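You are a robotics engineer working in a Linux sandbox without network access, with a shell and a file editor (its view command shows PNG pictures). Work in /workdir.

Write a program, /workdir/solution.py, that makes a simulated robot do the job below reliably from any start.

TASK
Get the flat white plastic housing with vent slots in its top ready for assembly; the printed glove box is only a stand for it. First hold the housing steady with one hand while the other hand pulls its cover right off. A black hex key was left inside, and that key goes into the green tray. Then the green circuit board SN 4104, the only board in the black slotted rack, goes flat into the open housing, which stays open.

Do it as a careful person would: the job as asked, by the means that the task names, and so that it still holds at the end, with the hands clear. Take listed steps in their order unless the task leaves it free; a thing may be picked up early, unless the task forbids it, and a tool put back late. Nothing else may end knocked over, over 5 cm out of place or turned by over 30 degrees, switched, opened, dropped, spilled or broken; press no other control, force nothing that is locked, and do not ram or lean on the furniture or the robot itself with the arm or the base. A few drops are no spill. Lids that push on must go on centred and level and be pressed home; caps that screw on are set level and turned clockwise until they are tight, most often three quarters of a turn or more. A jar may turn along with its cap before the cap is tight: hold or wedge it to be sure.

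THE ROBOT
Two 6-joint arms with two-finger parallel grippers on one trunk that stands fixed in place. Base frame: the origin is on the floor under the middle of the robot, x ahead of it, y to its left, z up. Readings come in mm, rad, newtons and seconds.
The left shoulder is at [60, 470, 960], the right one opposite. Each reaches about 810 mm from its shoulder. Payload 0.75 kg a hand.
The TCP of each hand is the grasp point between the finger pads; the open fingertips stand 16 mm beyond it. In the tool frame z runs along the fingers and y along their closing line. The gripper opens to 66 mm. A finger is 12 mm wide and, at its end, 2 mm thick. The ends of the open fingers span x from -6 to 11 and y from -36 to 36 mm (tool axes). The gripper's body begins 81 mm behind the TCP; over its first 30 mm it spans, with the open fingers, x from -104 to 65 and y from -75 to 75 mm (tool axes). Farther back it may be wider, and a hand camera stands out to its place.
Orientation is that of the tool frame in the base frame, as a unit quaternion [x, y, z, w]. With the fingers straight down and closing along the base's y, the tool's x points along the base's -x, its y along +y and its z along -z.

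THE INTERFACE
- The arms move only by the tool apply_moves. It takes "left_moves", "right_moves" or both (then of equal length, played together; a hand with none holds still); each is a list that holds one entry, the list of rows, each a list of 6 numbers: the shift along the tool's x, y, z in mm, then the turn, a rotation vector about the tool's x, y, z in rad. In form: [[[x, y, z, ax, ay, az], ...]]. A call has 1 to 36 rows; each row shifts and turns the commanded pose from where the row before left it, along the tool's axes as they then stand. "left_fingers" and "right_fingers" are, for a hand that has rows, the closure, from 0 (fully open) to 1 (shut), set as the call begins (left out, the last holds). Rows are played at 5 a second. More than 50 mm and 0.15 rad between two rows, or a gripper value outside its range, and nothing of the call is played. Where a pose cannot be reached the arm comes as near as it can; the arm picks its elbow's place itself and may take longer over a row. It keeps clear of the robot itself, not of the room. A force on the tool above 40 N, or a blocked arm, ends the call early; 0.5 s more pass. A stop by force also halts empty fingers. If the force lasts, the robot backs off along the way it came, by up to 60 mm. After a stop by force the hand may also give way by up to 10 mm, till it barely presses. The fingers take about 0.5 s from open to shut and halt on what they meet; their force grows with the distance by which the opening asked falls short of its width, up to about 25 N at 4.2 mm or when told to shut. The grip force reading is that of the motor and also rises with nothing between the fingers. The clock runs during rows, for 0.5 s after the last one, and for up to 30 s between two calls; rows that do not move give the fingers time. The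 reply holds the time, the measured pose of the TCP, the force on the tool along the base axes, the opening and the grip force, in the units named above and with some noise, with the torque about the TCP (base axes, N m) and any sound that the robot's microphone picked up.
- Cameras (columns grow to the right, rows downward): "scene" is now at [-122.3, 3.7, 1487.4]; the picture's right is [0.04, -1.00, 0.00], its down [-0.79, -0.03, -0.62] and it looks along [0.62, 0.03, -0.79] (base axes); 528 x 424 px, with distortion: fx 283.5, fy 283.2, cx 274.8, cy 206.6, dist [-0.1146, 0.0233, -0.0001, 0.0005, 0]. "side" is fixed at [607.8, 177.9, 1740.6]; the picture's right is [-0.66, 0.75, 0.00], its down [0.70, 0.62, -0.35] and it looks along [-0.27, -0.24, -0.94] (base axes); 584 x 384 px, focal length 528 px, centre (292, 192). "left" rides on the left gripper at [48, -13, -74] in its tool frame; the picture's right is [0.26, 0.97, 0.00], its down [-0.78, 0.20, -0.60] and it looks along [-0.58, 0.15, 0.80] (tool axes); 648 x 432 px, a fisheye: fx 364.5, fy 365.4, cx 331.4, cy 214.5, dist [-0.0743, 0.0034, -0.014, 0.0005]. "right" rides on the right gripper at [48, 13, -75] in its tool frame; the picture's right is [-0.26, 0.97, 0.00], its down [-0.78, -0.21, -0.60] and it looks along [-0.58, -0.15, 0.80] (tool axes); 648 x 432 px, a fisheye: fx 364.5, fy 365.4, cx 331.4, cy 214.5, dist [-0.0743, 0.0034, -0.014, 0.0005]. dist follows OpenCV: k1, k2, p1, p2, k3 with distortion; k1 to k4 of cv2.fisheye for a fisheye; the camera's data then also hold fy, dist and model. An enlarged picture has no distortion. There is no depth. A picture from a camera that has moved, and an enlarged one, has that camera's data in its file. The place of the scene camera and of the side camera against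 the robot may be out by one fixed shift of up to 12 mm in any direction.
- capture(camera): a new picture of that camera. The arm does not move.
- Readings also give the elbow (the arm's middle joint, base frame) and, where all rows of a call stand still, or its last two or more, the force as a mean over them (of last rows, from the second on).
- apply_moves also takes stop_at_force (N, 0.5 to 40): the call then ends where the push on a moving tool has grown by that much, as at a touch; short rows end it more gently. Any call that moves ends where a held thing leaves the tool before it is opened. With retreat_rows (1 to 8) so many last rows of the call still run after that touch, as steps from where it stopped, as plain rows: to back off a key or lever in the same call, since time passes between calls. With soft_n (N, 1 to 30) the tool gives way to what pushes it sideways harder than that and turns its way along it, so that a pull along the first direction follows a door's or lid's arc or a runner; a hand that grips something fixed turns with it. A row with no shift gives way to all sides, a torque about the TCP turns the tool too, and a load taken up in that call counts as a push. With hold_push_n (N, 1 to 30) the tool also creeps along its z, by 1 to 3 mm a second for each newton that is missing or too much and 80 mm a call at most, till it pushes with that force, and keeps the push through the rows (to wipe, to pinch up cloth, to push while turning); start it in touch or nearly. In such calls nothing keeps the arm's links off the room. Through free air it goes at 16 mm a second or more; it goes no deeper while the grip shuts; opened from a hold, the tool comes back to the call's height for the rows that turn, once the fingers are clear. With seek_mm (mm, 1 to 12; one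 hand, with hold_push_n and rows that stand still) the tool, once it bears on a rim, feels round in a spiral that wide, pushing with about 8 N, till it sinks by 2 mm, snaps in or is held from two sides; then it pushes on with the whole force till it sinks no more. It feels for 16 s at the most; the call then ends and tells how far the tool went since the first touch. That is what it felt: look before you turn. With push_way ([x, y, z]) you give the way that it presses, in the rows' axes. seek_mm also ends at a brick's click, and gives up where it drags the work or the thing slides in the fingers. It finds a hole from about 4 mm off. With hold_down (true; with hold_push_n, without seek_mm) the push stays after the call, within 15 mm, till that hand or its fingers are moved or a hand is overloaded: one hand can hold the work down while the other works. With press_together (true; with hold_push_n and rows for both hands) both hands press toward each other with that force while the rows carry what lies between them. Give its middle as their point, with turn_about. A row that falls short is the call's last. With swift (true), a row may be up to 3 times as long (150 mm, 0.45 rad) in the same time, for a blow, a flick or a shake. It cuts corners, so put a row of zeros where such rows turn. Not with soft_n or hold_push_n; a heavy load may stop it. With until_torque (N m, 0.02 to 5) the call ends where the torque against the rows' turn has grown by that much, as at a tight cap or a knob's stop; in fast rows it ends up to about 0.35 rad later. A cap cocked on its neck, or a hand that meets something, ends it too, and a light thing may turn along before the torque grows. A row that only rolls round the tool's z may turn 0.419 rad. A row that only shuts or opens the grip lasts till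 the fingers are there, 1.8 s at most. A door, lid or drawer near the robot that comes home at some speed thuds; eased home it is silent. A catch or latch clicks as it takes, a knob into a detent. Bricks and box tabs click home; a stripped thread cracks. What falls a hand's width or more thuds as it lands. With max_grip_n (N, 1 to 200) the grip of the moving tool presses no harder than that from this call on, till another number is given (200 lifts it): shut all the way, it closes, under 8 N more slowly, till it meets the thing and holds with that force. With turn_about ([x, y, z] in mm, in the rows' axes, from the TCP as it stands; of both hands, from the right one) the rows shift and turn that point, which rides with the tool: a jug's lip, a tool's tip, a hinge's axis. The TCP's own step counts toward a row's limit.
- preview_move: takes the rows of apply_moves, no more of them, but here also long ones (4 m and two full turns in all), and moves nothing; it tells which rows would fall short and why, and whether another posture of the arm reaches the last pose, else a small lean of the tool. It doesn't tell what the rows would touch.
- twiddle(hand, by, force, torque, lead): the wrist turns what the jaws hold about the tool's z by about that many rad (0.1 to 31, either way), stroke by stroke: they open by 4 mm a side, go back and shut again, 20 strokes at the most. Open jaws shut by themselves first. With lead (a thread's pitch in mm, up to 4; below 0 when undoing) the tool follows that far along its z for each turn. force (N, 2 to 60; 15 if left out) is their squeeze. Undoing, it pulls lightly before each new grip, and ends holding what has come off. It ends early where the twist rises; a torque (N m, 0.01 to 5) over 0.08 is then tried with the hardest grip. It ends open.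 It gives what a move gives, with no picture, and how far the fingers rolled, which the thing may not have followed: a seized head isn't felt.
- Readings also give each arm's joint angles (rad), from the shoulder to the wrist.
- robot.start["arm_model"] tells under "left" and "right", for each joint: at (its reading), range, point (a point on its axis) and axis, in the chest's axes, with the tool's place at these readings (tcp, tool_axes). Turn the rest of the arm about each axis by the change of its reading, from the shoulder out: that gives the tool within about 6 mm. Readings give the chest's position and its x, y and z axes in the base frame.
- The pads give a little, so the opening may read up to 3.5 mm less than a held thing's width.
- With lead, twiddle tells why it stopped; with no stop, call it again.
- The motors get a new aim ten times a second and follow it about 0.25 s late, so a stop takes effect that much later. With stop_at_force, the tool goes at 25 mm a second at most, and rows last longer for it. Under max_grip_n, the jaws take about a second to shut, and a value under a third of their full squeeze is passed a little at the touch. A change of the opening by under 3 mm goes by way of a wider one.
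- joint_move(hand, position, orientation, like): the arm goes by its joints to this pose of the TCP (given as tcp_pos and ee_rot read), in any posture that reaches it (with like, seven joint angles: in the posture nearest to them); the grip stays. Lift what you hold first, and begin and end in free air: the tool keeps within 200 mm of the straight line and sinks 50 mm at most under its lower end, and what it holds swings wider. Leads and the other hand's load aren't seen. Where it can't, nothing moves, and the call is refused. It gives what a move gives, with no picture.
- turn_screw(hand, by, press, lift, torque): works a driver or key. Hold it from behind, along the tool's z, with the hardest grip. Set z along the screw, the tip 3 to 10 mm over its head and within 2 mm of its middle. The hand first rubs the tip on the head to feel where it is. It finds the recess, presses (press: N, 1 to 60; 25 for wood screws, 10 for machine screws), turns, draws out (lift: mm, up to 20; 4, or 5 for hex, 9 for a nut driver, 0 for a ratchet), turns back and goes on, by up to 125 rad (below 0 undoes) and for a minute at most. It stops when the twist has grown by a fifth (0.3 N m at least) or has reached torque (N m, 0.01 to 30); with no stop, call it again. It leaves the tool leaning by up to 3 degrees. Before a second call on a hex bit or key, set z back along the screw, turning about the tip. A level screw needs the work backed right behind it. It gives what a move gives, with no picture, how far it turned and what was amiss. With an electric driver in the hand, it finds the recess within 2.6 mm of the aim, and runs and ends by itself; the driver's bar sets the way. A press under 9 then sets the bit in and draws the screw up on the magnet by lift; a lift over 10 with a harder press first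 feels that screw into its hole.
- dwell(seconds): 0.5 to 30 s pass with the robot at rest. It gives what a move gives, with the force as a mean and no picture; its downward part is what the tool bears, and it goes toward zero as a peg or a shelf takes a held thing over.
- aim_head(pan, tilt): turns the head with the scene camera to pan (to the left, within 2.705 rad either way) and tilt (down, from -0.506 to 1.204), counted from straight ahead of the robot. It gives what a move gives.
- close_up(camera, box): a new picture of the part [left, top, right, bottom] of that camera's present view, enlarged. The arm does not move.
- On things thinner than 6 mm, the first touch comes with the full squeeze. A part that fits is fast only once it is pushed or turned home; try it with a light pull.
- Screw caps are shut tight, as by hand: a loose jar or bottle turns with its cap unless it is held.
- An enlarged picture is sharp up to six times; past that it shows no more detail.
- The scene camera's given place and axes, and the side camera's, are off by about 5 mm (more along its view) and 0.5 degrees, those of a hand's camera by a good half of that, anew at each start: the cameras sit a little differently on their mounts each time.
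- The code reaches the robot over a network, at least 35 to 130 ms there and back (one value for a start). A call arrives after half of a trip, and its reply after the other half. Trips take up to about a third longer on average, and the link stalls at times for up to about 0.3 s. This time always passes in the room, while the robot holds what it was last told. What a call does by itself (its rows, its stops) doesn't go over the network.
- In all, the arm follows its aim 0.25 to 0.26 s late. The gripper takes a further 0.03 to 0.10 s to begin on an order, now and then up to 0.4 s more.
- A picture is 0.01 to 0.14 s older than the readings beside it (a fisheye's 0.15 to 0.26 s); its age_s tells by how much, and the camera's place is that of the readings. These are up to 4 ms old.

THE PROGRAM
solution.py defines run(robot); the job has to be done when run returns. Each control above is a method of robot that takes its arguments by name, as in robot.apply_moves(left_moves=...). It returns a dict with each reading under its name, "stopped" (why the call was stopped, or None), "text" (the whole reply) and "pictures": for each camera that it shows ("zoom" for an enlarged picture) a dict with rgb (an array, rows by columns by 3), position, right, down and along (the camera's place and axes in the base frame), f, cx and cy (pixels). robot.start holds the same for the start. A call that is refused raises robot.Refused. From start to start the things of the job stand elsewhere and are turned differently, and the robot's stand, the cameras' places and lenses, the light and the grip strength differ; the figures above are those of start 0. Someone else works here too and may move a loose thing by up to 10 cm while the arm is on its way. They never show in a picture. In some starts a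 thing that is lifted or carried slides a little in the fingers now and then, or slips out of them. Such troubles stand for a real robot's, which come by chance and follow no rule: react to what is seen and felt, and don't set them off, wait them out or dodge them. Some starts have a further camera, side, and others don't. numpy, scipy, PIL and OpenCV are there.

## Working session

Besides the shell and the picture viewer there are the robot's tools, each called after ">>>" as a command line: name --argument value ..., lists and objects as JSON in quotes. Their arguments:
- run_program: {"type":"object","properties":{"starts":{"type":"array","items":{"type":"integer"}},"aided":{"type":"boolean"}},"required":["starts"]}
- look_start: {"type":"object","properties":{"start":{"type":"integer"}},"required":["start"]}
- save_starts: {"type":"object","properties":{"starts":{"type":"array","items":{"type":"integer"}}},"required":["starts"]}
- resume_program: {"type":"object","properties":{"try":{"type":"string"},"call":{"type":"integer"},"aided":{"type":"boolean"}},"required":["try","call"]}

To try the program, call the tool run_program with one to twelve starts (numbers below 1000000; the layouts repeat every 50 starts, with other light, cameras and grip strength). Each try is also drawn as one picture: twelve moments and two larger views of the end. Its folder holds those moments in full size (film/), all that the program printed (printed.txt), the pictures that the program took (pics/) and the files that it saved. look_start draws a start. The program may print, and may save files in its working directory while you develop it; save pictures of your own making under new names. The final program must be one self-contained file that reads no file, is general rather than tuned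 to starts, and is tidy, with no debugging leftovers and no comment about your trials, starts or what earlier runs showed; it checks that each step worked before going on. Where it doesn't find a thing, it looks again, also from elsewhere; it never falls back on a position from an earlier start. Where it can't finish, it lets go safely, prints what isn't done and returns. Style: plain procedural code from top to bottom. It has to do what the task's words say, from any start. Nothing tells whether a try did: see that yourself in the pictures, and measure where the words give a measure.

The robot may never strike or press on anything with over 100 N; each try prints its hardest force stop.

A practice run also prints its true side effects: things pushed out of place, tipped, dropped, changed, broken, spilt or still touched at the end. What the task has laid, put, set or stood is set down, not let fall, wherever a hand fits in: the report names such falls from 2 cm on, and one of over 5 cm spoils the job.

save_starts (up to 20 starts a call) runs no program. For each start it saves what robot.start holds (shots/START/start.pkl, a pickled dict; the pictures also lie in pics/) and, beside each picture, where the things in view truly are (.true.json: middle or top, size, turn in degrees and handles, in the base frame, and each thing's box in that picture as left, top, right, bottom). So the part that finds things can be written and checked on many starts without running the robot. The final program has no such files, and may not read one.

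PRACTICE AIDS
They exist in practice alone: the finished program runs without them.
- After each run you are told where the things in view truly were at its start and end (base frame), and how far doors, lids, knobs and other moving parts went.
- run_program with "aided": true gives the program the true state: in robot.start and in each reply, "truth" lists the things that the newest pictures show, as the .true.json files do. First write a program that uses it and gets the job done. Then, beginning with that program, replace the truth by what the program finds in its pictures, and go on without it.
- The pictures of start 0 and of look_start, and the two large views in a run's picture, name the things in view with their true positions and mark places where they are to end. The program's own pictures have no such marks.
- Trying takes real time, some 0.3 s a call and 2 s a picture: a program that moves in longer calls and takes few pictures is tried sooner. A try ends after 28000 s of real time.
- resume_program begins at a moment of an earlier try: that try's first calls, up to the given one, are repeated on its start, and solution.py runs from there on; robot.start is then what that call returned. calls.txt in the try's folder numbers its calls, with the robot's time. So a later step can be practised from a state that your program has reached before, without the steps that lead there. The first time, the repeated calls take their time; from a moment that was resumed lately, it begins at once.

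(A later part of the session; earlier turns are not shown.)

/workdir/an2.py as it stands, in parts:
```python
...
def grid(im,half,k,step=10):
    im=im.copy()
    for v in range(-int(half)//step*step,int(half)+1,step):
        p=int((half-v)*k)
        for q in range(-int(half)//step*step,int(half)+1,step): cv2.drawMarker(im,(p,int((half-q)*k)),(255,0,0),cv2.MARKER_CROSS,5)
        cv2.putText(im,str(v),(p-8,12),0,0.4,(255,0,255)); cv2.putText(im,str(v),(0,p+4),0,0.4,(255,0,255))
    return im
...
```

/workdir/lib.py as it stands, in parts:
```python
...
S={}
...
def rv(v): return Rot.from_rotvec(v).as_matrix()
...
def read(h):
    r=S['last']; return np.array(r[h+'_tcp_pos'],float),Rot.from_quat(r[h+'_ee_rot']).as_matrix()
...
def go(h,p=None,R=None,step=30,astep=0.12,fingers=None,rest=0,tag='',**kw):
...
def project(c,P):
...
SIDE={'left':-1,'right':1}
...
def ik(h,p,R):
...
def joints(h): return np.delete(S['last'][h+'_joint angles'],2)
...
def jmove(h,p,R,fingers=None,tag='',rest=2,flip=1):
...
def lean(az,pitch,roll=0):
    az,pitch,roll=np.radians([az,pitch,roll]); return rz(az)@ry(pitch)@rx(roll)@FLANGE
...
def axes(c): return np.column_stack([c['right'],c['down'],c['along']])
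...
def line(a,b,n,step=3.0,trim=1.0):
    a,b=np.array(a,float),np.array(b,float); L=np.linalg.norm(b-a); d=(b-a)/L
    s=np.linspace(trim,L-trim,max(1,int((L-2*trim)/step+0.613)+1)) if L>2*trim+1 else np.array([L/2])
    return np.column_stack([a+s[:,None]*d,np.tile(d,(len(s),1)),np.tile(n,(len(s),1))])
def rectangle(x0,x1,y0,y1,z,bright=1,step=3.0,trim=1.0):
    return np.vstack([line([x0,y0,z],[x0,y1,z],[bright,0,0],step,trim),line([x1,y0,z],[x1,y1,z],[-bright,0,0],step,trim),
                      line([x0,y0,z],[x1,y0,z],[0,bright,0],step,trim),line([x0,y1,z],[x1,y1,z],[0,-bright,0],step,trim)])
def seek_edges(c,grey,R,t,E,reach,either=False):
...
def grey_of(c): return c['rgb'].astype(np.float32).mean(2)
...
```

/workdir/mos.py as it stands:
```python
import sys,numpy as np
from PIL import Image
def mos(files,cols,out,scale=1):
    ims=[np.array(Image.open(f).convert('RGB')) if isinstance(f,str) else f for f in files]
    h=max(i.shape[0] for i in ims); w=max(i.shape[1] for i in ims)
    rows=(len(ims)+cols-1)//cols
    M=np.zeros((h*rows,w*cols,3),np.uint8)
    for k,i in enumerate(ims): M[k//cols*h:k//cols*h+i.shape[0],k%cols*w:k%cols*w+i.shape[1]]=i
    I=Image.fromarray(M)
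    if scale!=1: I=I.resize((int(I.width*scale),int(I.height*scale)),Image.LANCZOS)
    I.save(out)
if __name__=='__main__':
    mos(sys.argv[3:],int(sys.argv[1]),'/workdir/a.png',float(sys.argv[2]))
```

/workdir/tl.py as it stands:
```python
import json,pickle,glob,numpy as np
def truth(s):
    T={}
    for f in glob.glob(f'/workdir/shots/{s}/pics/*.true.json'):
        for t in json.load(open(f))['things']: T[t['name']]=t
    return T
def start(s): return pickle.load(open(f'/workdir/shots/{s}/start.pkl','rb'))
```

```bash
cd /workdir; for r in 007_start39 008_start6; do echo == $r; sed -n '/^def body/,$p' runs/$r/solution.py; cat runs/$r/log.txt | cut -c1-220; done
```

```text
== 007_start39
def body(robot):
    init(robot)
    H=np.array(S['T']['board housing']['centre'])
    RL=frame([0,-1,-1],[1,0,0]); tipL=H+[0,71.5,0]-16*RL[:,2]
    go('left',tipL+[0,60,100],RL,fingers=1)
    go('left',tipL+[0,15,0],RL,rest=2)
    go('left',tipL+[0,0,0],RL,step=5,rest=2)
    R=frame([0,0,-1],[0,1,0]); tip=H+[0,-71.5,12+16]
    go('right',tip+[0,-25,70],R,fingers=1)
    go('right',tip+[0,-25,0],R,rest=2)
    zoom('side',H,130); zoom('scene',H,130); true('housing cover','board housing')
    for y in range(-10,70,8):
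        go('right',tip+[0,y,0],R,step=4)
        go('left',tipL+[0,-max(0,y-10)*0.5,0],RL,step=4)
        zoom('scene',H,130); true('housing cover','board housing')
 left t 3.7 p [387.5  91.9 994.6] d [-2.5  2.1  3.3] dr [-0.1 -0.3  0.1] F [-11.8, 7.6, -1.9] op 0.0 22.0 
 left t 5.5 p [389.2  47.4 894.9] d [-0.8  2.6  3.6] dr [-0.3  0.3 -0. ] F [-8.2, 9.5, 3.7] op 0.0 22.0 
 left t 7.2 p [388.5  32.  895.5] d [-1.5  2.2  4.2] dr [-0.5  0.  -0.2] F [-9.4, 10.5, 2.8] op 0.0 22.2 
 right t 8.6 p [ 387.9 -149.8  980. ] d [-2.1 -0.3  2. ] dr [-0.2  0.3 -0.1] F [-13.0, -11.5, -3.9] op 0.1 22.0 
 right t 10.2 p [ 392.4 -146.7  914.4] d [2.4 2.8 6.4] dr [ 0.6 -0.3 -0.1] F [2.3, 3.1, 5.4] op 0.1 22.0 
   housing cover ([390.0, -53.0, 897.0], -90.0, 0)   board housing ([390.0, -53.0, 880.0], -90.0, 0)
 right t 12.0 p [ 390.8 -136.3  910.9] d [ 0.8 -1.8  2.9] dr [ 0.2  0.  -0.1] F [-12.1, -14.2, -2.5] op 0.1 22.1 
 left t 12.8 p [389.2  31.2 896.3] d [-0.8  1.4  5. ] dr [-0.5 -0.1 -0.1] F [-6.2, 6.8, 2.6] op 0.0 21.9 
   housing cover ([390.0, -53.0, 897.0], -90.0, 0)   board housing ([390.0, -53.0, 880.0], -90.0, 0)
 right t 14.0 p [ 392.1 -131.4  910.6] d [ 2.1 -4.9  2.6] dr [-0.2  0.1 -0.2] F [-13.9, -19.2, -0.6] op 0.1 22.1 
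 left t 14.9 p [390.7  32.2 895.7] d [0.7 2.4 4.4] dr [-0.4 -0.2 -0.1] F [-5.4, 7.5, 2.6] op 0.0 21.8 
   housing cover ([392.0, -51.0, 897.0], -90.0, 0)   board housing ([392.0, -51.0, 880.0], -90.0, 0)
 right t 16.1 p [ 395.6 -128.5  910.6] d [  5.6 -10.    2.6] dr [-0.7  0.  -0.3] F [-14.8, -24.4, 0.1] op 0.1 21.6 
 left t 16.9 p [394.2  34.9 895.3] d [4.2 5.1 4. ] dr [-0.3 -0.3  0.4] F [-2.6, 8.9, 4.0] op 0.0 22.3 
   housing cover ([395.0, -48.0, 897.0], -90.0, 0)   board housing ([395.0, -48.0, 880.0], -90.0, 0)
 right t 18.1 p [ 397.  -123.7  910.7] d [  7.  -13.2   2.7] dr [-1.   0.  -0.5] F [-14.4, -26.4, -0.7] op 0.1 22.1  heard: pop
 left t 18.9 p [396.1  36.6 895.3] d [6.1 8.8 4. ] dr [-0.2 -0.3  0.7] F [-9.0, 17.9, 3.9] op 0.0 22.2 
   housing cover ([397.0, -44.0, 897.0], -90.0, 0)   board housing ([395.0, -49.0, 880.0], -90.0, 0)
 right t 20.2 p [ 400.  -121.3  910.2] d [ 10.  -18.8   2.2] dr [-1.5 -0.1 -0.7] F [-15.2, -30.9, 0.6] op 0.1 22.2 
 left t 21.0 p [400.2  38.4 894.9] d [10.2 14.6  3.6] dr [ 0.3 -0.3  1.3] F [-12.6, 27.3, 4.3] op 0.0 22.1 
   housing cover ([401.0, -41.0, 896.0], -91.0, 0)   board housing ([395.0, -49.0, 879.0], -90.0, 0)
 right t 22.4 p [ 405.1 -121.2  910. ] d [ 15.1 -26.7   2. ] dr [-2.5 -0.2 -1. ] F [5.2, 3.9, 8.5] op 0.2 0.7 stopped in row 2 (right hand): the force on the tool passed its limit at 40 N (the readings are from after the
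 1186.2]
right joints allow a turn about the tool's z of: [2.094, -3.84]
chest position: [0.2, 0.0, 960.1]
chest axes: [[1.0, 0.0, 0.0], [0.0, 1.0, 0.0], [0.0, 0.0, 1.0]]
head pan, tilt: [-0.037, 0.878]
stops so far: 1, the hardest at 40 N
stopped in row 2 (right hand): the force on the tool passed its limit at 40 N (the readings are from after the stop); the commanded pose is now the measured one
 left t 23.3 p [403.4  40.  895.1] d [13.4 20.2  3.8] dr [ 0.4 -0.5  1.5] F [-8.9, 11.3, 0.3] op 0.0 22.2 
   housing cover ([406.0, -40.0, 897.0], -89.0, 0)   board housing ([395.0, -49.0, 880.0], -90.0, 0)
 right t 26.1 p [ 403.8 -110.   909.9] d [ 13.8 -23.5   1.9] dr [-2.1 -0.6 -2.3] F [-15.1, -36.3, 0.0] op 0.1 0.0 
 left t 26.9 p [415.3  49.2 894.8] d [25.3 33.4  3.5] dr [ 1.  -1.   2.8] F [-12.0, 27.9, 2.6] op 0.0 22.3 
   housing cover ([412.0, -30.0, 897.0], -95.0, 0)   board housing ([396.0, -47.0, 880.0], -90.0, 0)
 right t 28.0 p [ 404.7 -108.7  910. ] d [ 14.7 -30.2   2. ] dr [-2.3 -0.6 -2.3] F [8.2, 8.5, 5.2] op 0.1 0.0 stopped in row 2 (right hand): the force on the tool passed its limit at 40 N (the readings are from after the
]
right joints allow a turn about the tool's z of: [2.094, -3.84]
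chest position: [0.1, 0.0, 960.1]
chest axes: [[1.0, 0.0, 0.0001], [0.0, 1.0, 0.0], [-0.0001, 0.0, 1.0]]
head pan, tilt: [-0.037, 0.878]
stops so far: 2, the hardest at 40 N
stopped in row 2 (right hand): the force on the tool passed its limit at 40 N (the readings are from after the stop); the commanded pose is now the measured one
 left t 28.9 p [418.5  49.8 896.3] d [28.5 38.   5. ] dr [ 1.  -1.2  3. ] F [-10.0, 12.0, 0.4] op 0.0 21.9 
   housing cover ([414.0, -29.0, 898.0], -95.0, 2)   board housing ([396.0, -47.0, 880.0], -90.0, 0)
 right t 31.9 p [401.8 -93.6 909.7] d [ 11.8 -23.1   1.7] dr [-2.2 -0.5 -1.7] F [-17.1, -35.4, -0.6] op 0.1 0.1 
 left t 32.7 p [433.5  61.1 895.3] d [43.5 53.3  4. ] dr [ 1.6 -1.7  4.7] F [-9.2, 26.7, 3.0] op 0.0 21.9 
   housing cover ([419.0, -16.0, 897.0], -103.0, 1)   board housing ([396.0, -47.0, 880.0], -90.0, 0)
 right t 33.9 p [401.9 -91.5 909.3] d [ 11.9 -29.    1.3] dr [-2.2 -0.3 -1.8] F [10.2, 12.2, 4.3] op 0.1 0.0 stopped in row 2 (right hand): the force on the tool passed its limit at 40 N (the readings are from after the 
]
right joints allow a turn about the tool's z of: [2.094, -3.84]
chest position: [0.1, 0.0, 960.1]
chest axes: [[1.0, 0.0, 0.0001], [0.0, 1.0, 0.0], [-0.0001, 0.0, 1.0]]
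head pan, tilt: [-0.037, 0.878]
stops so far: 3, the hardest at 40 N
stopped in row 2 (right hand): the force on the tool passed its limit at 40 N (the readings are from after the stop); the commanded pose is now the measured one
 left t 34.7 p [436.7  62.4 896.2] d [46.7 58.6  4.9] dr [ 1.6 -1.9  5.1] F [-9.6, 10.4, 0.8] op 0.0 21.7 
   housing cover ([421.0, -14.0, 898.0], -104.0, 2)   board housing ([396.0, -47.0, 880.0], -90.0, 0)
== 008_start6
def body(robot):
    H=np.array(S['T']['board housing']['centre'])
    c=robot.start['pictures']['side']
    P=np.array([400,200,1000.]); v=unit(P-c['position'])
    z=unit(np.array([0,0,-1.])-v*(-v[2])); y=np.cross(v,z)
    R=frame(z,y if y[1]>0 else -y)
    go('left',P,R,rest=2); zoom('side',P-60*z,170); pic('left')
    go('left',P,R,rest=3,fingers=1); zoom('side',P-60*z,170); pic('left')
    go('left',P,R@rz(-np.pi/2),rest=2); zoom('side',P-60*z,170); zoom('side',P-20*z,70)
    go('left',P,R,rest=3,fingers=0)
    pit=np.radians(25); d=unit([1,-1,0]); z=d*np.cos(pit)+np.array([0,0,-np.sin(pit)]); R=frame(z,[1,1,0])
    C=H+[-64,71.5,0]
    tip=C+d*30
    go('left',tip-16*z-d*70+[0,0,100],R)
    go('left',tip-16*z-d*70,R,rest=2); pic('left')
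    go('left',tip-16*z-d*10,R,step=15,rest=2); pic('left'); zoom('scene',C,100); true('housing cover','board housing')
    go('left',tip-16*z+d*5,R,step=5,rest=2); pic('left'); zoom('scene',C,100); true('housing cover','board housing')
    for f in (0.1,0.2,0.3,0.5):
        go('left',fingers=f,rest=3); zoom('scene',C,100); true('housing cover','board housing')
    go('left',tip-16*z-d*15,R,step=5,rest=2); zoom('scene',C,100); true('housing cover','board housing')
 left t 2.2 p [398.5 203.3 999.1] d [-1.5  3.3 -0.9] dr [0.1 0.6 0.2] F [-10.3, 11.5, -3.1] op 65.9 0.1 
 left t 4.1 p [ 399.3  201.9 1000.2] d [-0.7  1.9  0.2] dr [0.3 0.3 0.4] F [-7.2, 8.4, -3.9] op 0.0 22.3 
 left t 8.0 p [ 399.8  201.1 1000.1] d [-0.2  1.1  0.1] dr [0.3 0.1 0. ] F [-7.2, 8.7, -3.7] op 0.0 22.3 
 left t 12.0 p [ 399.6  200.7 1000. ] d [-0.4  0.7  0. ] dr [0.1 0.1 0.2] F [-5.7, 5.9, -2.4] op 66.2 0.0 
 left t 14.5 p [349.8 222.9 986.6] d [12.3 -7.1 -0.2] dr [3.  8.4 9.4] F [7.5, -11.4, 0.7] op 66.2 0.0  left hand out of reach, approached as far as the arm can: row 9 (row 9: the arm can't take that pose from this postu
 left t 16.5 p [338.  225.9 895.7] d [ 0.5 -4.1  8.9] dr [2.3 7.3 9.5] F [3.7, -1.0, 8.8] op 66.2 0.1 
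 left t 18.5 p [381.1 193.  884.8] d [ 1.2  5.4 -2. ] dr [2.8 7.7 9.7] F [-9.1, 6.4, 4.2] op 66.2 0.1 
   housing cover ([441.0, 119.0, 897.0], -90.0, 0)   board housing ([441.0, 119.0, 880.0], -90.0, 0)
 left t 20.2 p [392.1 184.  884.4] d [ 1.6  7.  -2.4] dr [2.7 7.4 9.5] F [-10.2, 7.0, 5.4] op 66.2 0.0 
   housing cover ([448.0, 117.0, 897.0], -93.0, 0)   board housing ([448.0, 117.0, 880.0], -93.0, 0)
 left t 21.7 p [393.3 184.8 884.2] d [ 2.8  7.8 -2.6] dr [3.  7.1 9.7] F [-6.3, 7.3, 2.7] op 59.0 0.2 
   housing cover ([450.0, 118.0, 897.0], -94.0, 0)   board housing ([450.0, 118.0, 880.0], -94.0, 0)
 left t 23.1 p [393.4 184.4 884.3] d [ 2.9  7.4 -2.5] dr [3.1 7.2 9.6] F [-7.7, 6.2, 4.1] op 53.2 0.1 
   housing cover ([452.0, 118.0, 897.0], -95.0, 0)   board housing ([452.0, 118.0, 880.0], -95.0, 0)
 left t 24.7 p [393.2 183.8 884.2] d [ 2.7  6.8 -2.6] dr [3.1 7.3 9.4] F [-5.6, 3.9, 3.5] op 45.9 0.0 
   housing cover ([453.0, 119.0, 897.0], -96.0, 0)   board housing ([453.0, 119.0, 880.0], -96.0, 0)
 left t 26.4 p [393.8 184.1 884.1] d [ 3.3  7.1 -2.7] dr [2.9 7.3 9.9] F [-3.9, 2.3, 7.0] op 32.9 0.1 
   housing cover ([455.0, 119.0, 897.0], -97.0, 0)   board housing ([455.0, 119.0, 880.0], -97.0, 0)
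 left t 28.2 p [381.6 193.  883.8] d [ 5.2  1.9 -3. ] dr [3.3 7.2 9.8] F [10.3, -7.8, -2.8] op 32.9 0.1 
   housing cover ([455.0, 119.0, 897.0], -97.0, 0)   board housing ([455.0, 119.0, 880.0], -97.0, 0)
```

View /workdir/runs/008_start6/film.png

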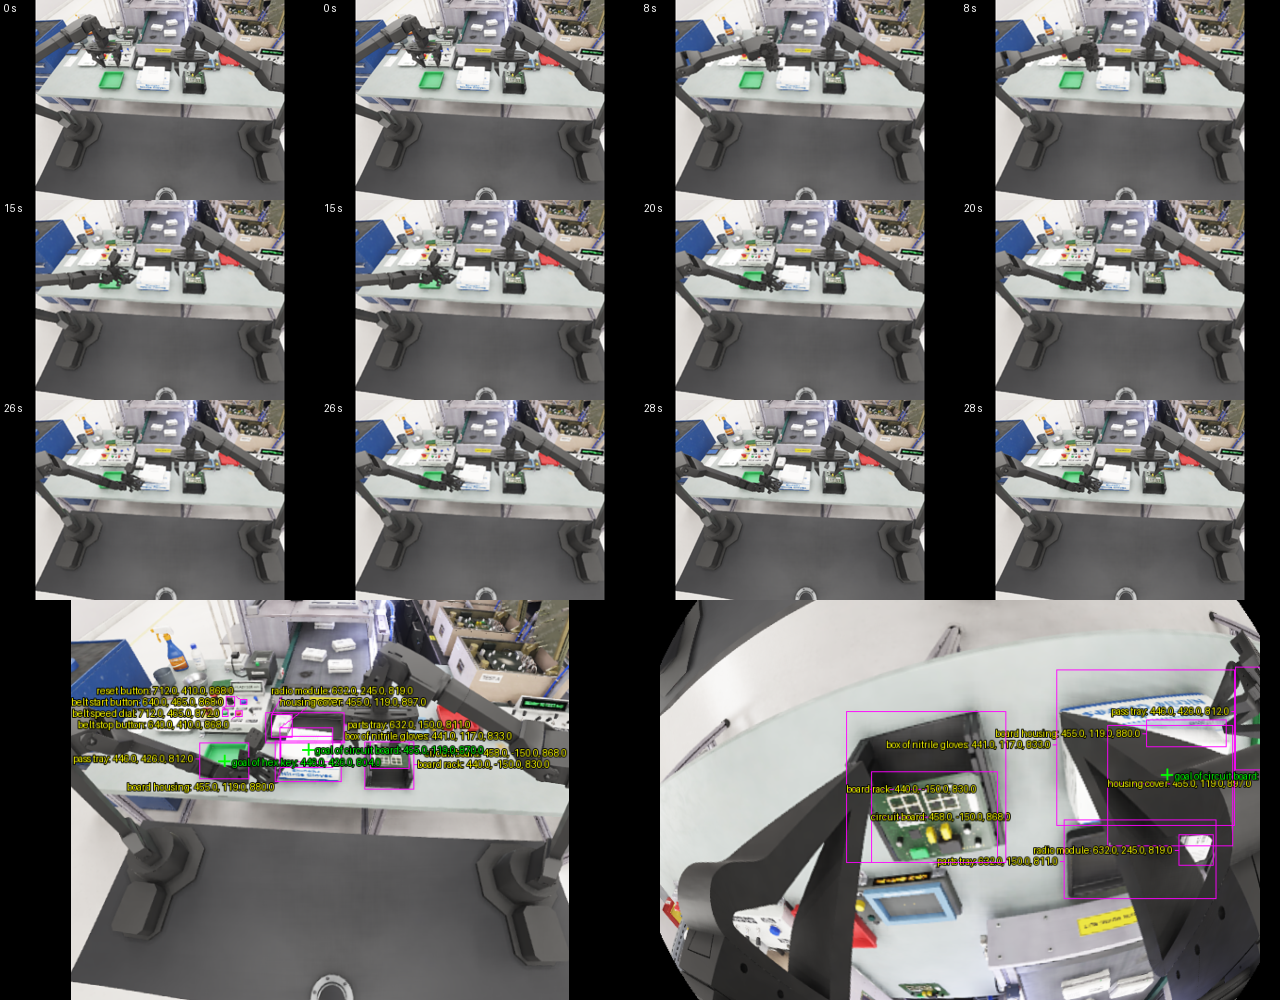

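```bash
cd /workdir; cat > exp.py <<'EOF'
def body(robot):
    rng=np.random.default_rng(1); log=[]
    def rec(h,tag):
        r=S['last']; qn=joints(h); qc=min(ik(h,*S['cmd'][h]),key=lambda q:np.abs(q-qn).sum())
        log.append(dict(h=h,tag=tag,qc=qc,q=qn,read=read(h),t=r['time_s'],F=r[h+'_force'],M=r[h+'_wrist_torque']))
    go('left',[250,450,1100])
    for h in ('right','left'):
        s=SIDE[h]
        for k,(p,R) in enumerate([([420,-200*s,980],lean(35*s,90)),([480,-0*s,980],lean(60*s,55)),([330,-250*s,1000],lean(40*s,85)),([400,-100*s,990],lean(90*s,24,180))]):
            if not jmove(h,np.array(p,float),R): continue
            rec(h,'far')
            for i in range(3): go(h,rest=4); rec(h,'rest')
            for i in range(16):
                go(h,p+rng.uniform(-1,1,3)*(25 if i%2 else 12),rv(rng.uniform(-.04,.04,3))@R,step=10,rest=int(rng.choice([0,2]))); rec(h,'step')
            q=S['cmd'][h][0]
            for z in [3]*10+[-3]*12:
                q=q+[0,0,z]; go(h,q); rec(h,'z')
            for i in range(3): go(h,rest=10); rec(h,'rest')
        jmove(h,[250,-450*s,1100],lean(0,90))
    print(S['last']['text'])
    pickle.dump(log,open('cal.pkl','wb'))
EOF
cat lib.py exp.py > solution.py
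```

```text
(no output)
```

>>> run_program --starts '[2,3,39]'

```text
start 2: the program ran to its end; ended at 463 s after 363 calls; force stops 0; side effects: none; picture: runs/011_start2/film.png
truly, at the start (base frame, mm): board housing middle [440.0, -6.0, 880.0], turned -90.0 degrees; green pass tray top [375.0, 289.0, 804.0], turned 171.0 degrees; circuit board middle [458.0, -276.0, 868.0], turned -90.0 degrees; near housing well top [440.0, -6.0, 870.0], turned -90.0 degrees; housing cover middle [440.0, -6.0, 897.0], turned -90.0 degrees; box of nitrile gloves middle [440.0, -6.0, 833.0], turned -90.0 degrees; board rack middle [440.0, -276.0, 830.0], turned -90.0 degrees; pass tray middle [375.0, 289.0, 812.0], turned 171.0 degrees; radio module middle [632.0, 119.0, 819.0], turned -2.0 degrees; parts tray middle [632.0, 24.0, 811.0], turned -90.0 degrees; firmware button middle [635.0, -295.0, 833.0], slid to -0.0 (shut 0.0, open 4.0); belt direction switch middle [628.0, 400.0, 886.0], turned to -25.0 degrees (shut -25.0, open 25.0)
truly, at the end (base frame, mm): board housing middle [440.0, -6.0, 880.0], turned -90.0 degrees; green pass tray top [375.0, 289.0, 804.0], turned 171.0 degrees; circuit board middle [458.0, -276.0, 868.0], turned -90.0 degrees; near housing well top [440.0, -6.0, 870.0], turned -90.0 degrees; pass tray middle [375.0, 289.0, 812.0], turned 171.0 degrees; board rack middle [440.0, -276.0, 830.0], turned -90.0 degrees; belt direction switch middle [628.0, 400.0, 886.0], turned to -25.0 degrees (shut -25.0, open 25.0)
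truly, parts that move: firmware button slides from 0 (shut) to 4 (open) mm: -0 at the start, -0 to -0 on the way, -0 at the end; belt direction switch turns from -25 (shut) to 25 (open) degrees: -25 at the start, -25 to -25 on the way, -25 at the end; belt stop button slides from 0 (shut) to 4 (open) mm: -0 at the start, -0 to -0 on the way, -0 at the end; test button slides from 0 (shut) to 4 (open) mm: -0 at the start, -0 to -0 on the way, -0 at the end; shuttle switch turns from -25 (shut) to 25 (open) degrees: -25 at the start, -25 to -25 on the way, -25 at the end; belt start button slides from 0 (shut) to 4 (open) mm: -0 at the start, -0 to -0 on the way, -0 at the end; reset button slides from 0 (shut) to 4 (open) mm: -0 at the start, -0 to -0 on the way, -0 at the end; belt speed dial turns from 0 (shut) to 180 (open) degrees: 90 at the start, 90 to 90 on the way, 90 at the end

start 3: the program ran to its end; ended at 473 s after 363 calls; force stops 0; side effects: none; picture: runs/011_start3/film.png
truly, at the start (base frame, mm): board housing middle [440.0, 8.0, 880.0], turned -90.0 degrees; green pass tray top [439.0, 261.0, 804.0], turned -46.0 degrees; circuit board middle [458.0, -262.0, 868.0], turned -90.0 degrees; near housing well top [440.0, 8.0, 870.0], turned -90.0 degrees; housing cover middle [440.0, 8.0, 897.0], turned -90.0 degrees; box of nitrile gloves middle [440.0, 8.0, 833.0], turned -90.0 degrees; board rack middle [440.0, -262.0, 830.0], turned -90.0 degrees; pass tray middle [439.0, 261.0, 812.0], turned -46.0 degrees; parts tray middle [632.0, 38.0, 811.0], turned -90.0 degrees; firmware button middle [635.0, -295.0, 833.0], slid to -0.0 (shut 0.0, open 4.0); radio module middle [632.0, 133.0, 819.0], turned -2.0 degrees
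truly, at the end (base frame, mm): board housing middle [440.0, 8.0, 880.0], turned -90.0 degrees; green pass tray top [439.0, 261.0, 804.0], turned -46.0 degrees; circuit board middle [458.0, -262.0, 868.0], turned -90.0 degrees; near housing well top [440.0, 8.0, 870.0], turned -90.0 degrees; board rack middle [440.0, -262.0, 830.0], turned -90.0 degrees; pass tray middle [439.0, 261.0, 812.0], turned -46.0 degrees
truly, parts that move: firmware button slides from 0 (shut) to 4 (open) mm: -0 at the start, -0 to -0 on the way, -0 at the end; test button slides from 0 (shut) to 4 (open) mm: -0 at the start, -0 to -0 on the way, -0 at the end; belt stop button slides from 0 (shut) to 4 (open) mm: -0 at the start, -0 to -0 on the way, -0 at the end; shuttle switch turns from -25 (shut) to 25 (open) degrees: -25 at the start, -25 to -25 on the way, -25 at the end; belt start button slides from 0 (shut) to 4 (open) mm: -0 at the start, -0 to -0 on the way, -0 at the end; reset button slides from 0 (shut) to 4 (open) mm: -0 at the start, -0 to -0 on the way, -0 at the end; main switch turns from 0 (shut) to 90 (open) degrees: 90 at the start, 90 to 90 on the way, 90 at the end

start 39: the program ran to its end; ended at 488 s after 363 calls; force stops 0; side effects: none; picture: runs/011_start39/film.png
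truly, at the start (base frame, mm): board housing middle [390.0, -53.0, 880.0], turned -90.0 degrees; green pass tray top [341.0, 250.0, 804.0], turned 141.0 degrees; circuit board middle [408.0, -323.0, 868.0], turned -90.0 degrees; near housing well top [390.0, -53.0, 870.0], turned -90.0 degrees; housing cover middle [390.0, -53.0, 897.0], turned -90.0 degrees; box of nitrile gloves middle [390.0, -53.0, 833.0], turned -90.0 degrees; board rack middle [390.0, -323.0, 830.0], turned -90.0 degrees; pass tray middle [341.0, 250.0, 812.0], turned 141.0 degrees; radio module middle [582.0, 72.0, 819.0], turned -2.0 degrees; parts tray middle [582.0, -23.0, 811.0], turned -90.0 degrees; firmware button middle [585.0, -345.0, 833.0], slid to -0.0 (shut 0.0, open 4.0); belt direction switch middle [578.0, 350.0, 886.0], turned to -25.0 degrees (shut -25.0, open 25.0)
truly, at the end (base frame, mm): board housing middle [390.0, -53.0, 880.0], turned -90.0 degrees; green pass tray top [341.0, 250.0, 804.0], turned 141.0 degrees; circuit board middle [408.0, -323.0, 868.0], turned -90.0 degrees; near housing well top [390.0, -53.0, 870.0], turned -90.0 degrees; board rack middle [390.0, -323.0, 830.0], turned -90.0 degrees; pass tray middle [341.0, 250.0, 812.0], turned 141.0 degrees; belt direction switch middle [578.0, 350.0, 886.0], turned to -25.0 degrees (shut -25.0, open 25.0); belt start button middle [590.0, 465.0, 868.0], slid to -0.0 (shut 0.0, open 4.0); belt stop button middle [590.0, 410.0, 868.0], slid to -0.0 (shut 0.0, open 4.0); main switch middle [595.0, 535.0, 874.0], turned to 90.0 degrees (shut 0.0, open 90.0); firmware button middle [585.0, -345.0, 833.0], slid to -0.0 (shut 0.0, open 4.0)
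truly, parts that move: firmware button slides from 0 (shut) to 4 (open) mm: -0 at the start, -0 to -0 on the way, -0 at the end; belt direction switch turns from -25 (shut) to 25 (open) degrees: -25 at the start, -25 to -25 on the way, -25 at the end; belt start button slides from 0 (shut) to 4 (open) mm: -0 at the start, -0 to -0 on the way, -0 at the end; belt stop button slides from 0 (shut) to 4 (open) mm: -0 at the start, -0 to -0 on the way, -0 at the end; main switch turns from 0 (shut) to 90 (open) degrees: 90 at the start, 90 to 90 on the way, 90 at the end; shuttle switch turns from -25 (shut) to 25 (open) degrees: -25 at the start, -25 to -25 on the way, -25 at the end; reset button slides from 0 (shut) to 4 (open) mm: -0 at the start, -0 to -0 on the way, -0 at the end; belt speed dial turns from 0 (shut) to 180 (open) degrees: 90 at the start, 90 to 90 on the way, 90 at the end
```

```bash
cd /workdir; tail -32 runs/011_start2/log.txt | cut -c1-200; cat > an7.py <<'EOF'
from lib import *
import matplotlib; matplotlib.use('Agg'); import matplotlib.pyplot as plt
fig,ax=plt.subplots(6,2,figsize=(18,13))
for k,(st,h) in enumerate([(2,'right'),(39,'left')]):
    L=[e for e in pickle.load(open(f'runs/011_start{st}/cal.pkl','rb')) if e['h']==h]
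    qc=np.degrees([e['qc'] for e in L]); q=np.degrees([e['q'] for e in L]); dq=np.diff(q,axis=0,prepend=q[:1])
    for j in range(6):
        ax[j,k].plot((qc-q)[:,j],'k-',lw=.5); ax[j,k].scatter(range(len(L)),(qc-q)[:,j],c=np.clip(dq[:,j],-.3,.3),cmap='coolwarm',s=25); ax[j,k].grid()
plt.tight_layout(); plt.savefig('a.png',dpi=80)
EOF
python3 an7.py
```

```text
 left t 445.6 p [409.8 106.8 980.1] d [ 1.1 -1.   8.8] dr [-0.7 -0.6 -0.4] F [2.8, -1.9, 6.2] op 66.2 0.1 
 left t 446.4 p [409.1 107.1 976.8] d [ 0.4 -0.7  8.5] dr [-0.8 -0.6 -0.4] F [2.9, -1.9, 5.4] op 66.2 0.0 
 left t 447.1 p [409.4 107.  973. ] d [ 0.7 -0.8  7.7] dr [-0.7 -0.5 -0.5] F [1.0, 0.0, 6.2] op 66.2 0.1 
 left t 447.9 p [409.6 107.  970.5] d [ 0.9 -0.8  8.2] dr [-0.8 -0.6 -0.5] F [3.3, -1.1, 6.0] op 66.2 0.0 
 left t 448.7 p [410.1 106.9 967.6] d [ 1.4 -0.9  8.3] dr [-0.7 -0.6 -0.4] F [3.4, -0.7, 6.9] op 66.2 0.0 
 left t 451.4 p [409.8 107.1 966.2] d [ 1.1 -0.7  6.9] dr [-0.7 -0.4 -0.3] F [0.5, 0.6, 4.4] op 66.2 0.1 
 left t 454.2 p [409.5 107.3 965.5] d [ 0.8 -0.5  6.2] dr [-0.6 -0.4 -0.3] F [-0.3, 0.5, 4.8] op 66.2 0.0 
 left t 457.0 p [409.5 107.6 964.5] d [ 0.8 -0.2  5.2] dr [-0.5 -0.2 -0.3] F [-0.8, 1.5, 4.4] op 66.2 0.0 
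 left t 462.6 p [ 252.5  451.2 1098.3] d [ 2.5  1.2 -1.7] dr [-1.1  0.1 -0. ] F [9.4, -1.2, 5.1] op 66.2 0.0 
time_s: 462.6
left_tcp_pos: [252.5, 451.2, 1098.3]
left_ee_rot: [0.0, 1.0, -0.01, -0.001]
left_force: [9.4, -1.2, 5.1]
left_mean force: [10.11, -2.1, 6.23]
left_wrist_torque: [-0.11, -0.32, -0.01]
left_opening: 66.2
left_finger_force: 0.0
left_joint angles: [0.077, -0.538, 0.0, 1.941, 0.019, 1.738, 0.08]
left_elbow: [-40.6, 478.1, 1247.9]
right_tcp_pos: [249.9, -451.9, 1100.3]
right_ee_rot: [-0.001, 1.0, 0.009, -0.001]
right_force: [0.6, 0.0, 0.0]
right_mean force: [0.04, -0.06, 0.22]
right_wrist_torque: [0.02, 0.04, -0.02]
right_opening: 65.9
right_finger_force: 0.0
right_joint angles: [0.075, -0.545, 0.0, 1.939, 0.017, 1.749, 0.077]
right_elbow: [-44.7, -478.0, 1245.4]
left joints allow a turn about the tool's z of: [3.142, -2.967]
chest position: [-0.1, 0.0, 959.8]
chest axes: [[1.0, 0.0, 0.0], [0.0, 1.0, 0.0], [0.0, 0.0, 1.0]]
head pan, tilt: [0.086, 0.768]Traceback (most recent call last):
  File "/workdir/an7.py", line 2, in <module>
    import matplotlib; matplotlib.use('Agg'); import matplotlib.pyplot as plt
    ^^^^^^^^^^^^^^^^^
ModuleNotFoundError: No module named 'matplotlib'
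```

```bash
cd /workdir; cat > plot.py <<'EOF'
import numpy as np,cv2
def panel(y,c=None,x=None,w=620,h=150,title=''):
    y=np.array(y,float); x=np.arange(len(y)) if x is None else np.array(x,float); im=np.full((h,w,3),255,np.uint8)
    lo,hi=y.min()-1e-6,y.max()+1e-6; X=lambda v:int(40+(v-x.min())/(np.ptp(x)+1e-9)*(w-50)); Y=lambda v:int(h-8-(v-lo)/(hi-lo)*(h-16))
    if lo<0<hi: cv2.line(im,(40,Y(0)),(w,Y(0)),(200,200,200))
    for i in range(len(y)):
        v=0 if c is None else float(np.clip(c[i],-1,1)); col=(int(128+127*v),int(128-128*abs(v)),int(128-127*v))
        cv2.circle(im,(X(x[i]),Y(y[i])),2,col,-1)
    for v in (lo,hi): cv2.putText(im,'%.2f'%v,(0,Y(v)+4),0,0.35,(0,0,0))
    cv2.putText(im,title,(45,10),0,0.35,(0,0,0)); cv2.rectangle(im,(0,0),(w-1,h-1),(0,0,0))
    return im
EOF
cat > an7.py <<'EOF'
from lib import *
from plot import panel
from mos import mos
P=[[],[]]
for k,(st,h) in enumerate([(2,'right'),(39,'left')]):
    L=[e for e in pickle.load(open(f'runs/011_start{st}/cal.pkl','rb')) if e['h']==h]
    qc=np.degrees([e['qc'] for e in L]); q=np.degrees([e['q'] for e in L]); dq=np.diff(q,axis=0,prepend=q[:1])
    for j in range(6): P[k].append(panel((qc-q)[:,j],dq[:,j]/0.3,title=f'{st} {h} j{j}'))
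mos([p for pp in zip(*P) for p in pp],2,'a.png')
EOF
python3 an7.py
```

```text
(no output)
```

View /workdir/a.png

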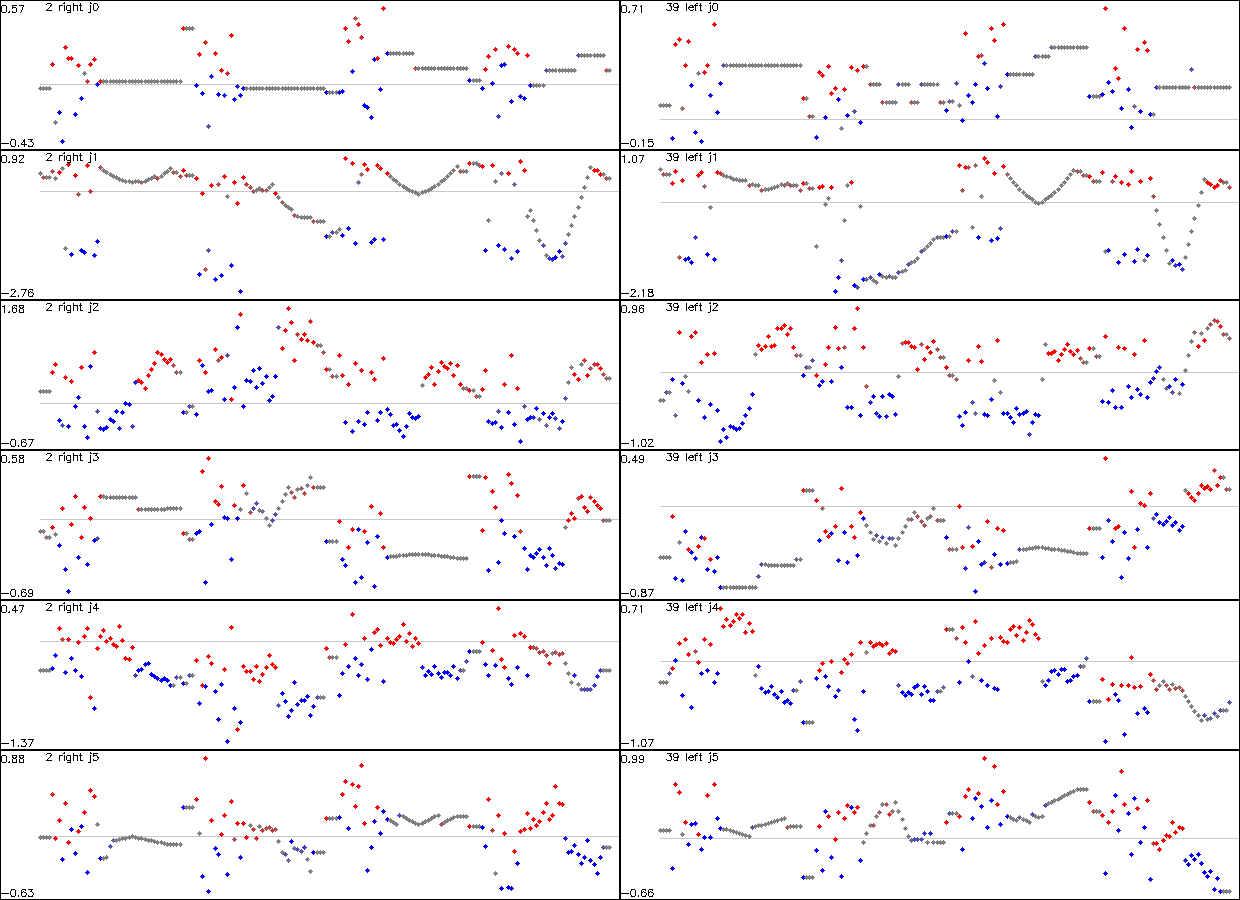

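```bash
cd /workdir; cat > an8.py <<'EOF'
from lib import *
from mos import mos
from tl import *
ims=[]
for s in (1,5):
    st=start(s)
    for h in ('left','right'):
        c=st['pictures'][h]; S['last']=st; p,R=read(h); im=np.ascontiguousarray(c['rgb'].copy())
        if s==1: print({k:v for k,v in c.items() if k!='rgb'}, R.T@(c['position']-p), st[h+'_tcp_pos'], st[h+'_ee_rot'])
        for X in ([6,33,16],[-6,33,16],[6,-33,16],[-6,-33,16],[0,0,0]):
            u=project(c,p+R@X)[0]; cv2.circle(im,tuple(int(round(x)) for x in u),2,(255,0,0),-1)
        ims.append(im)
mos(ims,2,'a.png')
print(st.keys())
EOF
python3 an8.py
```

```text
{'position': array([ 253.7,  172.8, 1175.4]), 'right': array([-0.3,  1. ,  0. ]), 'down': array([0.8, 0.2, 0.6]), 'along': array([ 0.6,  0.2, -0.8]), 'f': 364.5, 'cx': 331.4, 'cy': 214.5, 'fy': 365.4, 'dist': array([-0.1,  0. , -0. ,  0. ]), 'model': 'fisheye', 'age_s': 0.178} [ 48.1 -13.1 -74. ] [301.4, 186.4, 1101.2] [0.001, 1.0, 0.004, -0.003]
{'position': array([ 236.1,  -41.7, 1122.5]), 'right': array([ 0.3,  1. , -0. ]), 'down': array([ 0.8, -0.2,  0.6]), 'along': array([ 0.6, -0.2, -0.8]), 'f': 364.5, 'cx': 331.4, 'cy': 214.5, 'fy': 365.4, 'dist': array([-0.1,  0. , -0. ,  0. ]), 'model': 'fisheye', 'age_s': 0.23} [ 48.2  13.3 -76.4] [284.0, -55.7, 1046.0] [-0.001, 1.0, -0.005, -0.002]
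dict_keys(['stopped', 'text', 'time_s', 'left_tcp_pos', 'left_ee_rot', 'left_force', 'left_wrist_torque', 'left_opening', 'left_finger_force', 'left_joint angles', 'left_elbow', 'right_tcp_pos', 'right_ee_rot', 'right_force', 'right_wrist_torque', 'right_opening', 'right_finger_force', 'right_joint angles', 'right_elbow', 'chest position', 'chest axes', 'head pan, tilt', 'pictures', 'arm_model'])
```

View /workdir/a.png

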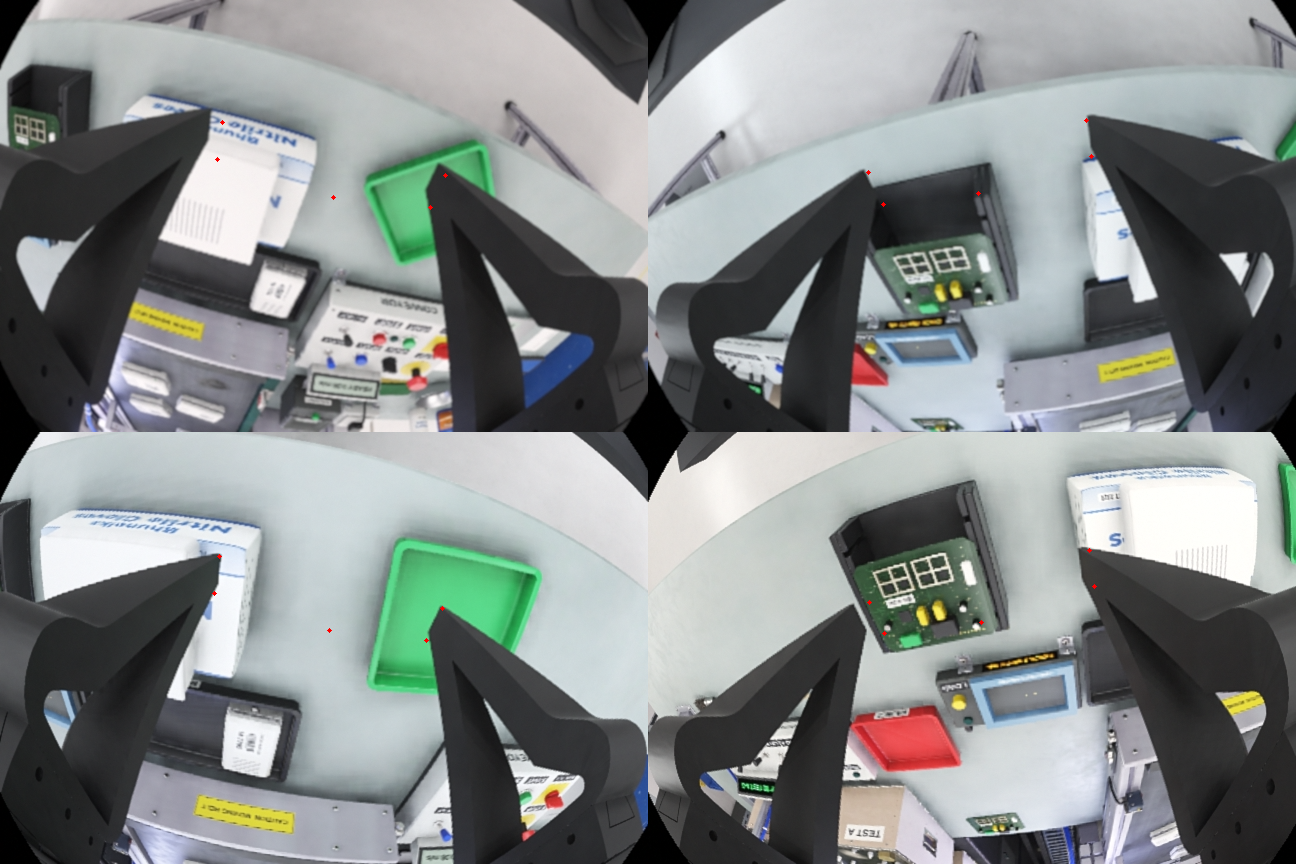

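```bash
cd /workdir; cat > an8.py <<'EOF'
from lib import *
from mos import mos
from tl import *
import os
from scipy.optimize import least_squares
np.set_printoptions(precision=3)
C=[]
for s in sorted(int(x) for x in os.listdir('shots')):
    st=start(s); S['last']=st
    for h in ('left','right'):
        c=dict(st['pictures'][h]); p,R=read(h)
        c['position']=R.T@(c['position']-p)
        for k in ('right','down','along'): c[k]=R.T@c[k]
        c['h']=h; c['s']=s; c['op']=st[h+'_opening']; c['g']=np.log(grey_of(c)+15)*60; C.append(c)
print(np.std([c['position'] for c in C[::2]],0),np.mean([c['position'] for c in C[::2]],0),np.mean([c['position'] for c in C[1::2]],0),{c['f'] for c in C})
def fingers(p):
    xb,yb,sxb,syb,xa,ya,sxa,sya,zt,yt=p; E=[]
    for s in (-1,1):
        E.append(line([xb+sxb*4,s*(yb+syb*4),12],[xb+sxb*36,s*(yb+syb*36),-20],[0,-s,0],2,0))
        E.append(line([xa+sxa*3,s*(ya+sya*3),13],[xa+sxa*25,s*(ya+sya*25),-9],[-1,s,1],2,0)[:12])
        E.append(line([-3,s*yt,zt],[3,s*yt,zt],[0,-s,1],1.5,0))
    return np.vstack([E[0][:16],E[1],E[2],E[3][:16],E[4],E[5]])
p=np.array([5.5,33,0.17,0.03,-5.5,35,-0.4,0.3,16,33])
def moved(c,d): return dict(c,position=c['position']+d)
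def coarse(c,E):
    best=(-1e9,0); A=axes(c)
    for a in (-5,-2.5,0,2.5,5):
        G=np.array([[x,y,a] for x in np.arange(-8,8.1,.8) for y in np.arange(-8,8.1,.8)])@A.T
        v=[]
        for sg in (1,-1):
            uv=project(c,((E[:,:3]+sg*1.0*E[:,6:9])[None]-G[:,None]).reshape(-1,3)); v.append(map_coordinates(c['g'],uv.T[::-1],order=1).reshape(len(G),-1))
        sc=np.clip(v[0]-v[1],-10,30).mean(1); i=sc.argmax()
        if sc[i]>best[0]: best=(sc[i],G[i])
    return best
E=fingers(p)
for c in C: c['sc'],c['d']=coarse(c,E)
print(np.sort([c['sc'] for c in C]).round(0))
W=[c for c in C if c['sc']>22]
for rep in range(4):
    E0=fingers(p); obs=[seek_edges(moved(c,c['d']),c['g'],np.eye(3),np.zeros(3),E0,[1.5,1,0.7,0.5][rep]) for c in W]
    D=np.array([(fingers(p+1e-5*d)[:,:3]-E0[:,:3])*1e5 for d in np.eye(len(p))])
    x=np.zeros(len(p))
    for it in range(4):
        n=len(p); Hh=np.zeros((n+3*len(W),)*2); g=np.zeros(len(Hh)); X=E0[:,:3]+np.tensordot(x,D,1); rr=[]
        for i,(c,(q,nn,ok,b)) in enumerate(zip(W,obs)):
            uv=project(c,X-c['d']); res=((q-uv)*nn).sum(1); G=np.column_stack([((project(c,X-c['d']+0.01*e)-uv)*nn).sum(1)*100 for e in np.eye(3)])
            J=np.hstack([(D*G).sum(2).T,-G]); w=ok/(1+(res/0.7)**2)**2; idx=np.r_[:n,n+3*i:n+3*i+3]
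            Hh[np.ix_(idx,idx)]+=J.T@(J*w[:,None]); g[idx]+=J.T@(w*res); rr+=list(res[ok])
            Hh[idx[n:],idx[n:]]+=0.2; g[idx[n:]]-=0.2*c['d']
        Hh[range(n),range(n)]+=np.array([1,1,100,100,1,1,100,100,1e5,1])
        dx=np.linalg.solve(Hh,g); x+=dx[:n]
        for i,c in enumerate(W): c['d']=c['d']+dx[n+3*i:][:3]
    p=p+x; print(p,np.median(np.abs(rr)))
for h in ('left','right'):
    d=np.array([c['d'] for c in W if c['h']==h]); print(h,len(d),d.mean(0),d.std(0),(d@axes([c for c in W if c['h']==h][0])).std(0))
    P=np.array([c['position'] for c in W if c['h']==h]); print([np.corrcoef(P[:,i],d[:,i])[0,1] for i in range(3)])
ims=[]
for c in W[:6]:
    im=cv2.resize(c['rgb'],None,fx=2,fy=2)
    for u in project(c,fingers(p)[:,:3]-c['d']): cv2.circle(im,(int(u[0]*2+1),int(u[1]*2+1)),1,(255,0,0),-1)
    ims.append(im[180:560,280:1020])
mos(ims,2,'a.png',0.85)
EOF
python3 an8.py
```

```text
[0.268 0.329 0.238] [ 48.164 -12.793 -74.106] [ 48.27   12.838 -76.076] {364.5}
[ 5.  6.  6.  6.  6.  6.  7.  7.  7.  7.  7.  7.  7.  7.  7.  7.  7.  7.  7.  7.  7.  7.  7.  7.  7.  7.  8.  8.  8.  8.  8.  8.  8.  8.  8.  8.  8.  8.  8.  8.  8.  8.  8.  8.  8.  8.  8.  8.  8.
  8.  8.  8.  8.  8.  8.  8.  8.  8.  8.  8.  8.  8.  8.  8.  8.  8.  9.  9.  9.  9.  9.  9.  9.  9.  9.  9.  9.  9.  9.  9.  9.  9.  9.  9.  9.  9.  9.  9.  9.  9.  9.  9.  9.  9.  9.  9.  9.  9.
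  9.  9.  9.  9.  9.  9.  9.  9.  9.  9.  9.  9. 10. 10. 10. 10. 10. 10. 10. 10. 10. 11.]
[ 5.5  33.    0.17  0.03 -5.5  35.   -0.4   0.3  16.   33.  ] nan
[ 5.5  33.    0.17  0.03 -5.5  35.   -0.4   0.3  16.   33.  ] nan
[ 5.5  33.    0.17  0.03 -5.5  35.   -0.4   0.3  16.   33.  ] nan
[ 5.5  33.    0.17  0.03 -5.5  35.   -0.4   0.3  16.   33.  ] nan
numpy/_core/fromnumeric.py:3860: RuntimeWarning: Mean of empty slice.
  return _methods._mean(a, axis=axis, dtype=dtype,
numpy/_core/_methods.py:144: RuntimeWarning: invalid value encountered in scalar divide
  ret = ret.dtype.type(ret / rcount)
/workdir/an8.py:55: RuntimeWarning: Mean of empty slice.
  d=np.array([c['d'] for c in W if c['h']==h]); print(h,len(d),d.mean(0),d.std(0),(d@axes([c for c in W if c['h']==h][0])).std(0))
numpy/_core/_methods.py:222: RuntimeWarning: Degrees of freedom <= 0 for slice
  ret = _var(a, axis=axis, dtype=dtype, out=out, ddof=ddof,
numpy/_core/_methods.py:180: RuntimeWarning: invalid value encountered in divide
  arrmean = um.true_divide(arrmean, div, out=arrmean,
numpy/_core/_methods.py:214: RuntimeWarning: invalid value encountered in scalar divide
  ret = ret.dtype.type(ret / rcount)
Traceback (most recent call last):
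  File "/workdir/an8.py", line 55, in <module>
    d=np.array([c['d'] for c in W if c['h']==h]); print(h,len(d),d.mean(0),d.std(0),(d@axes([c for c in W if c['h']==h][0])).std(0))
                                                                                            ~~~~~~~~~~~~~~~~~~~~~~~~~~~^^^
IndexError: list index out of range
```

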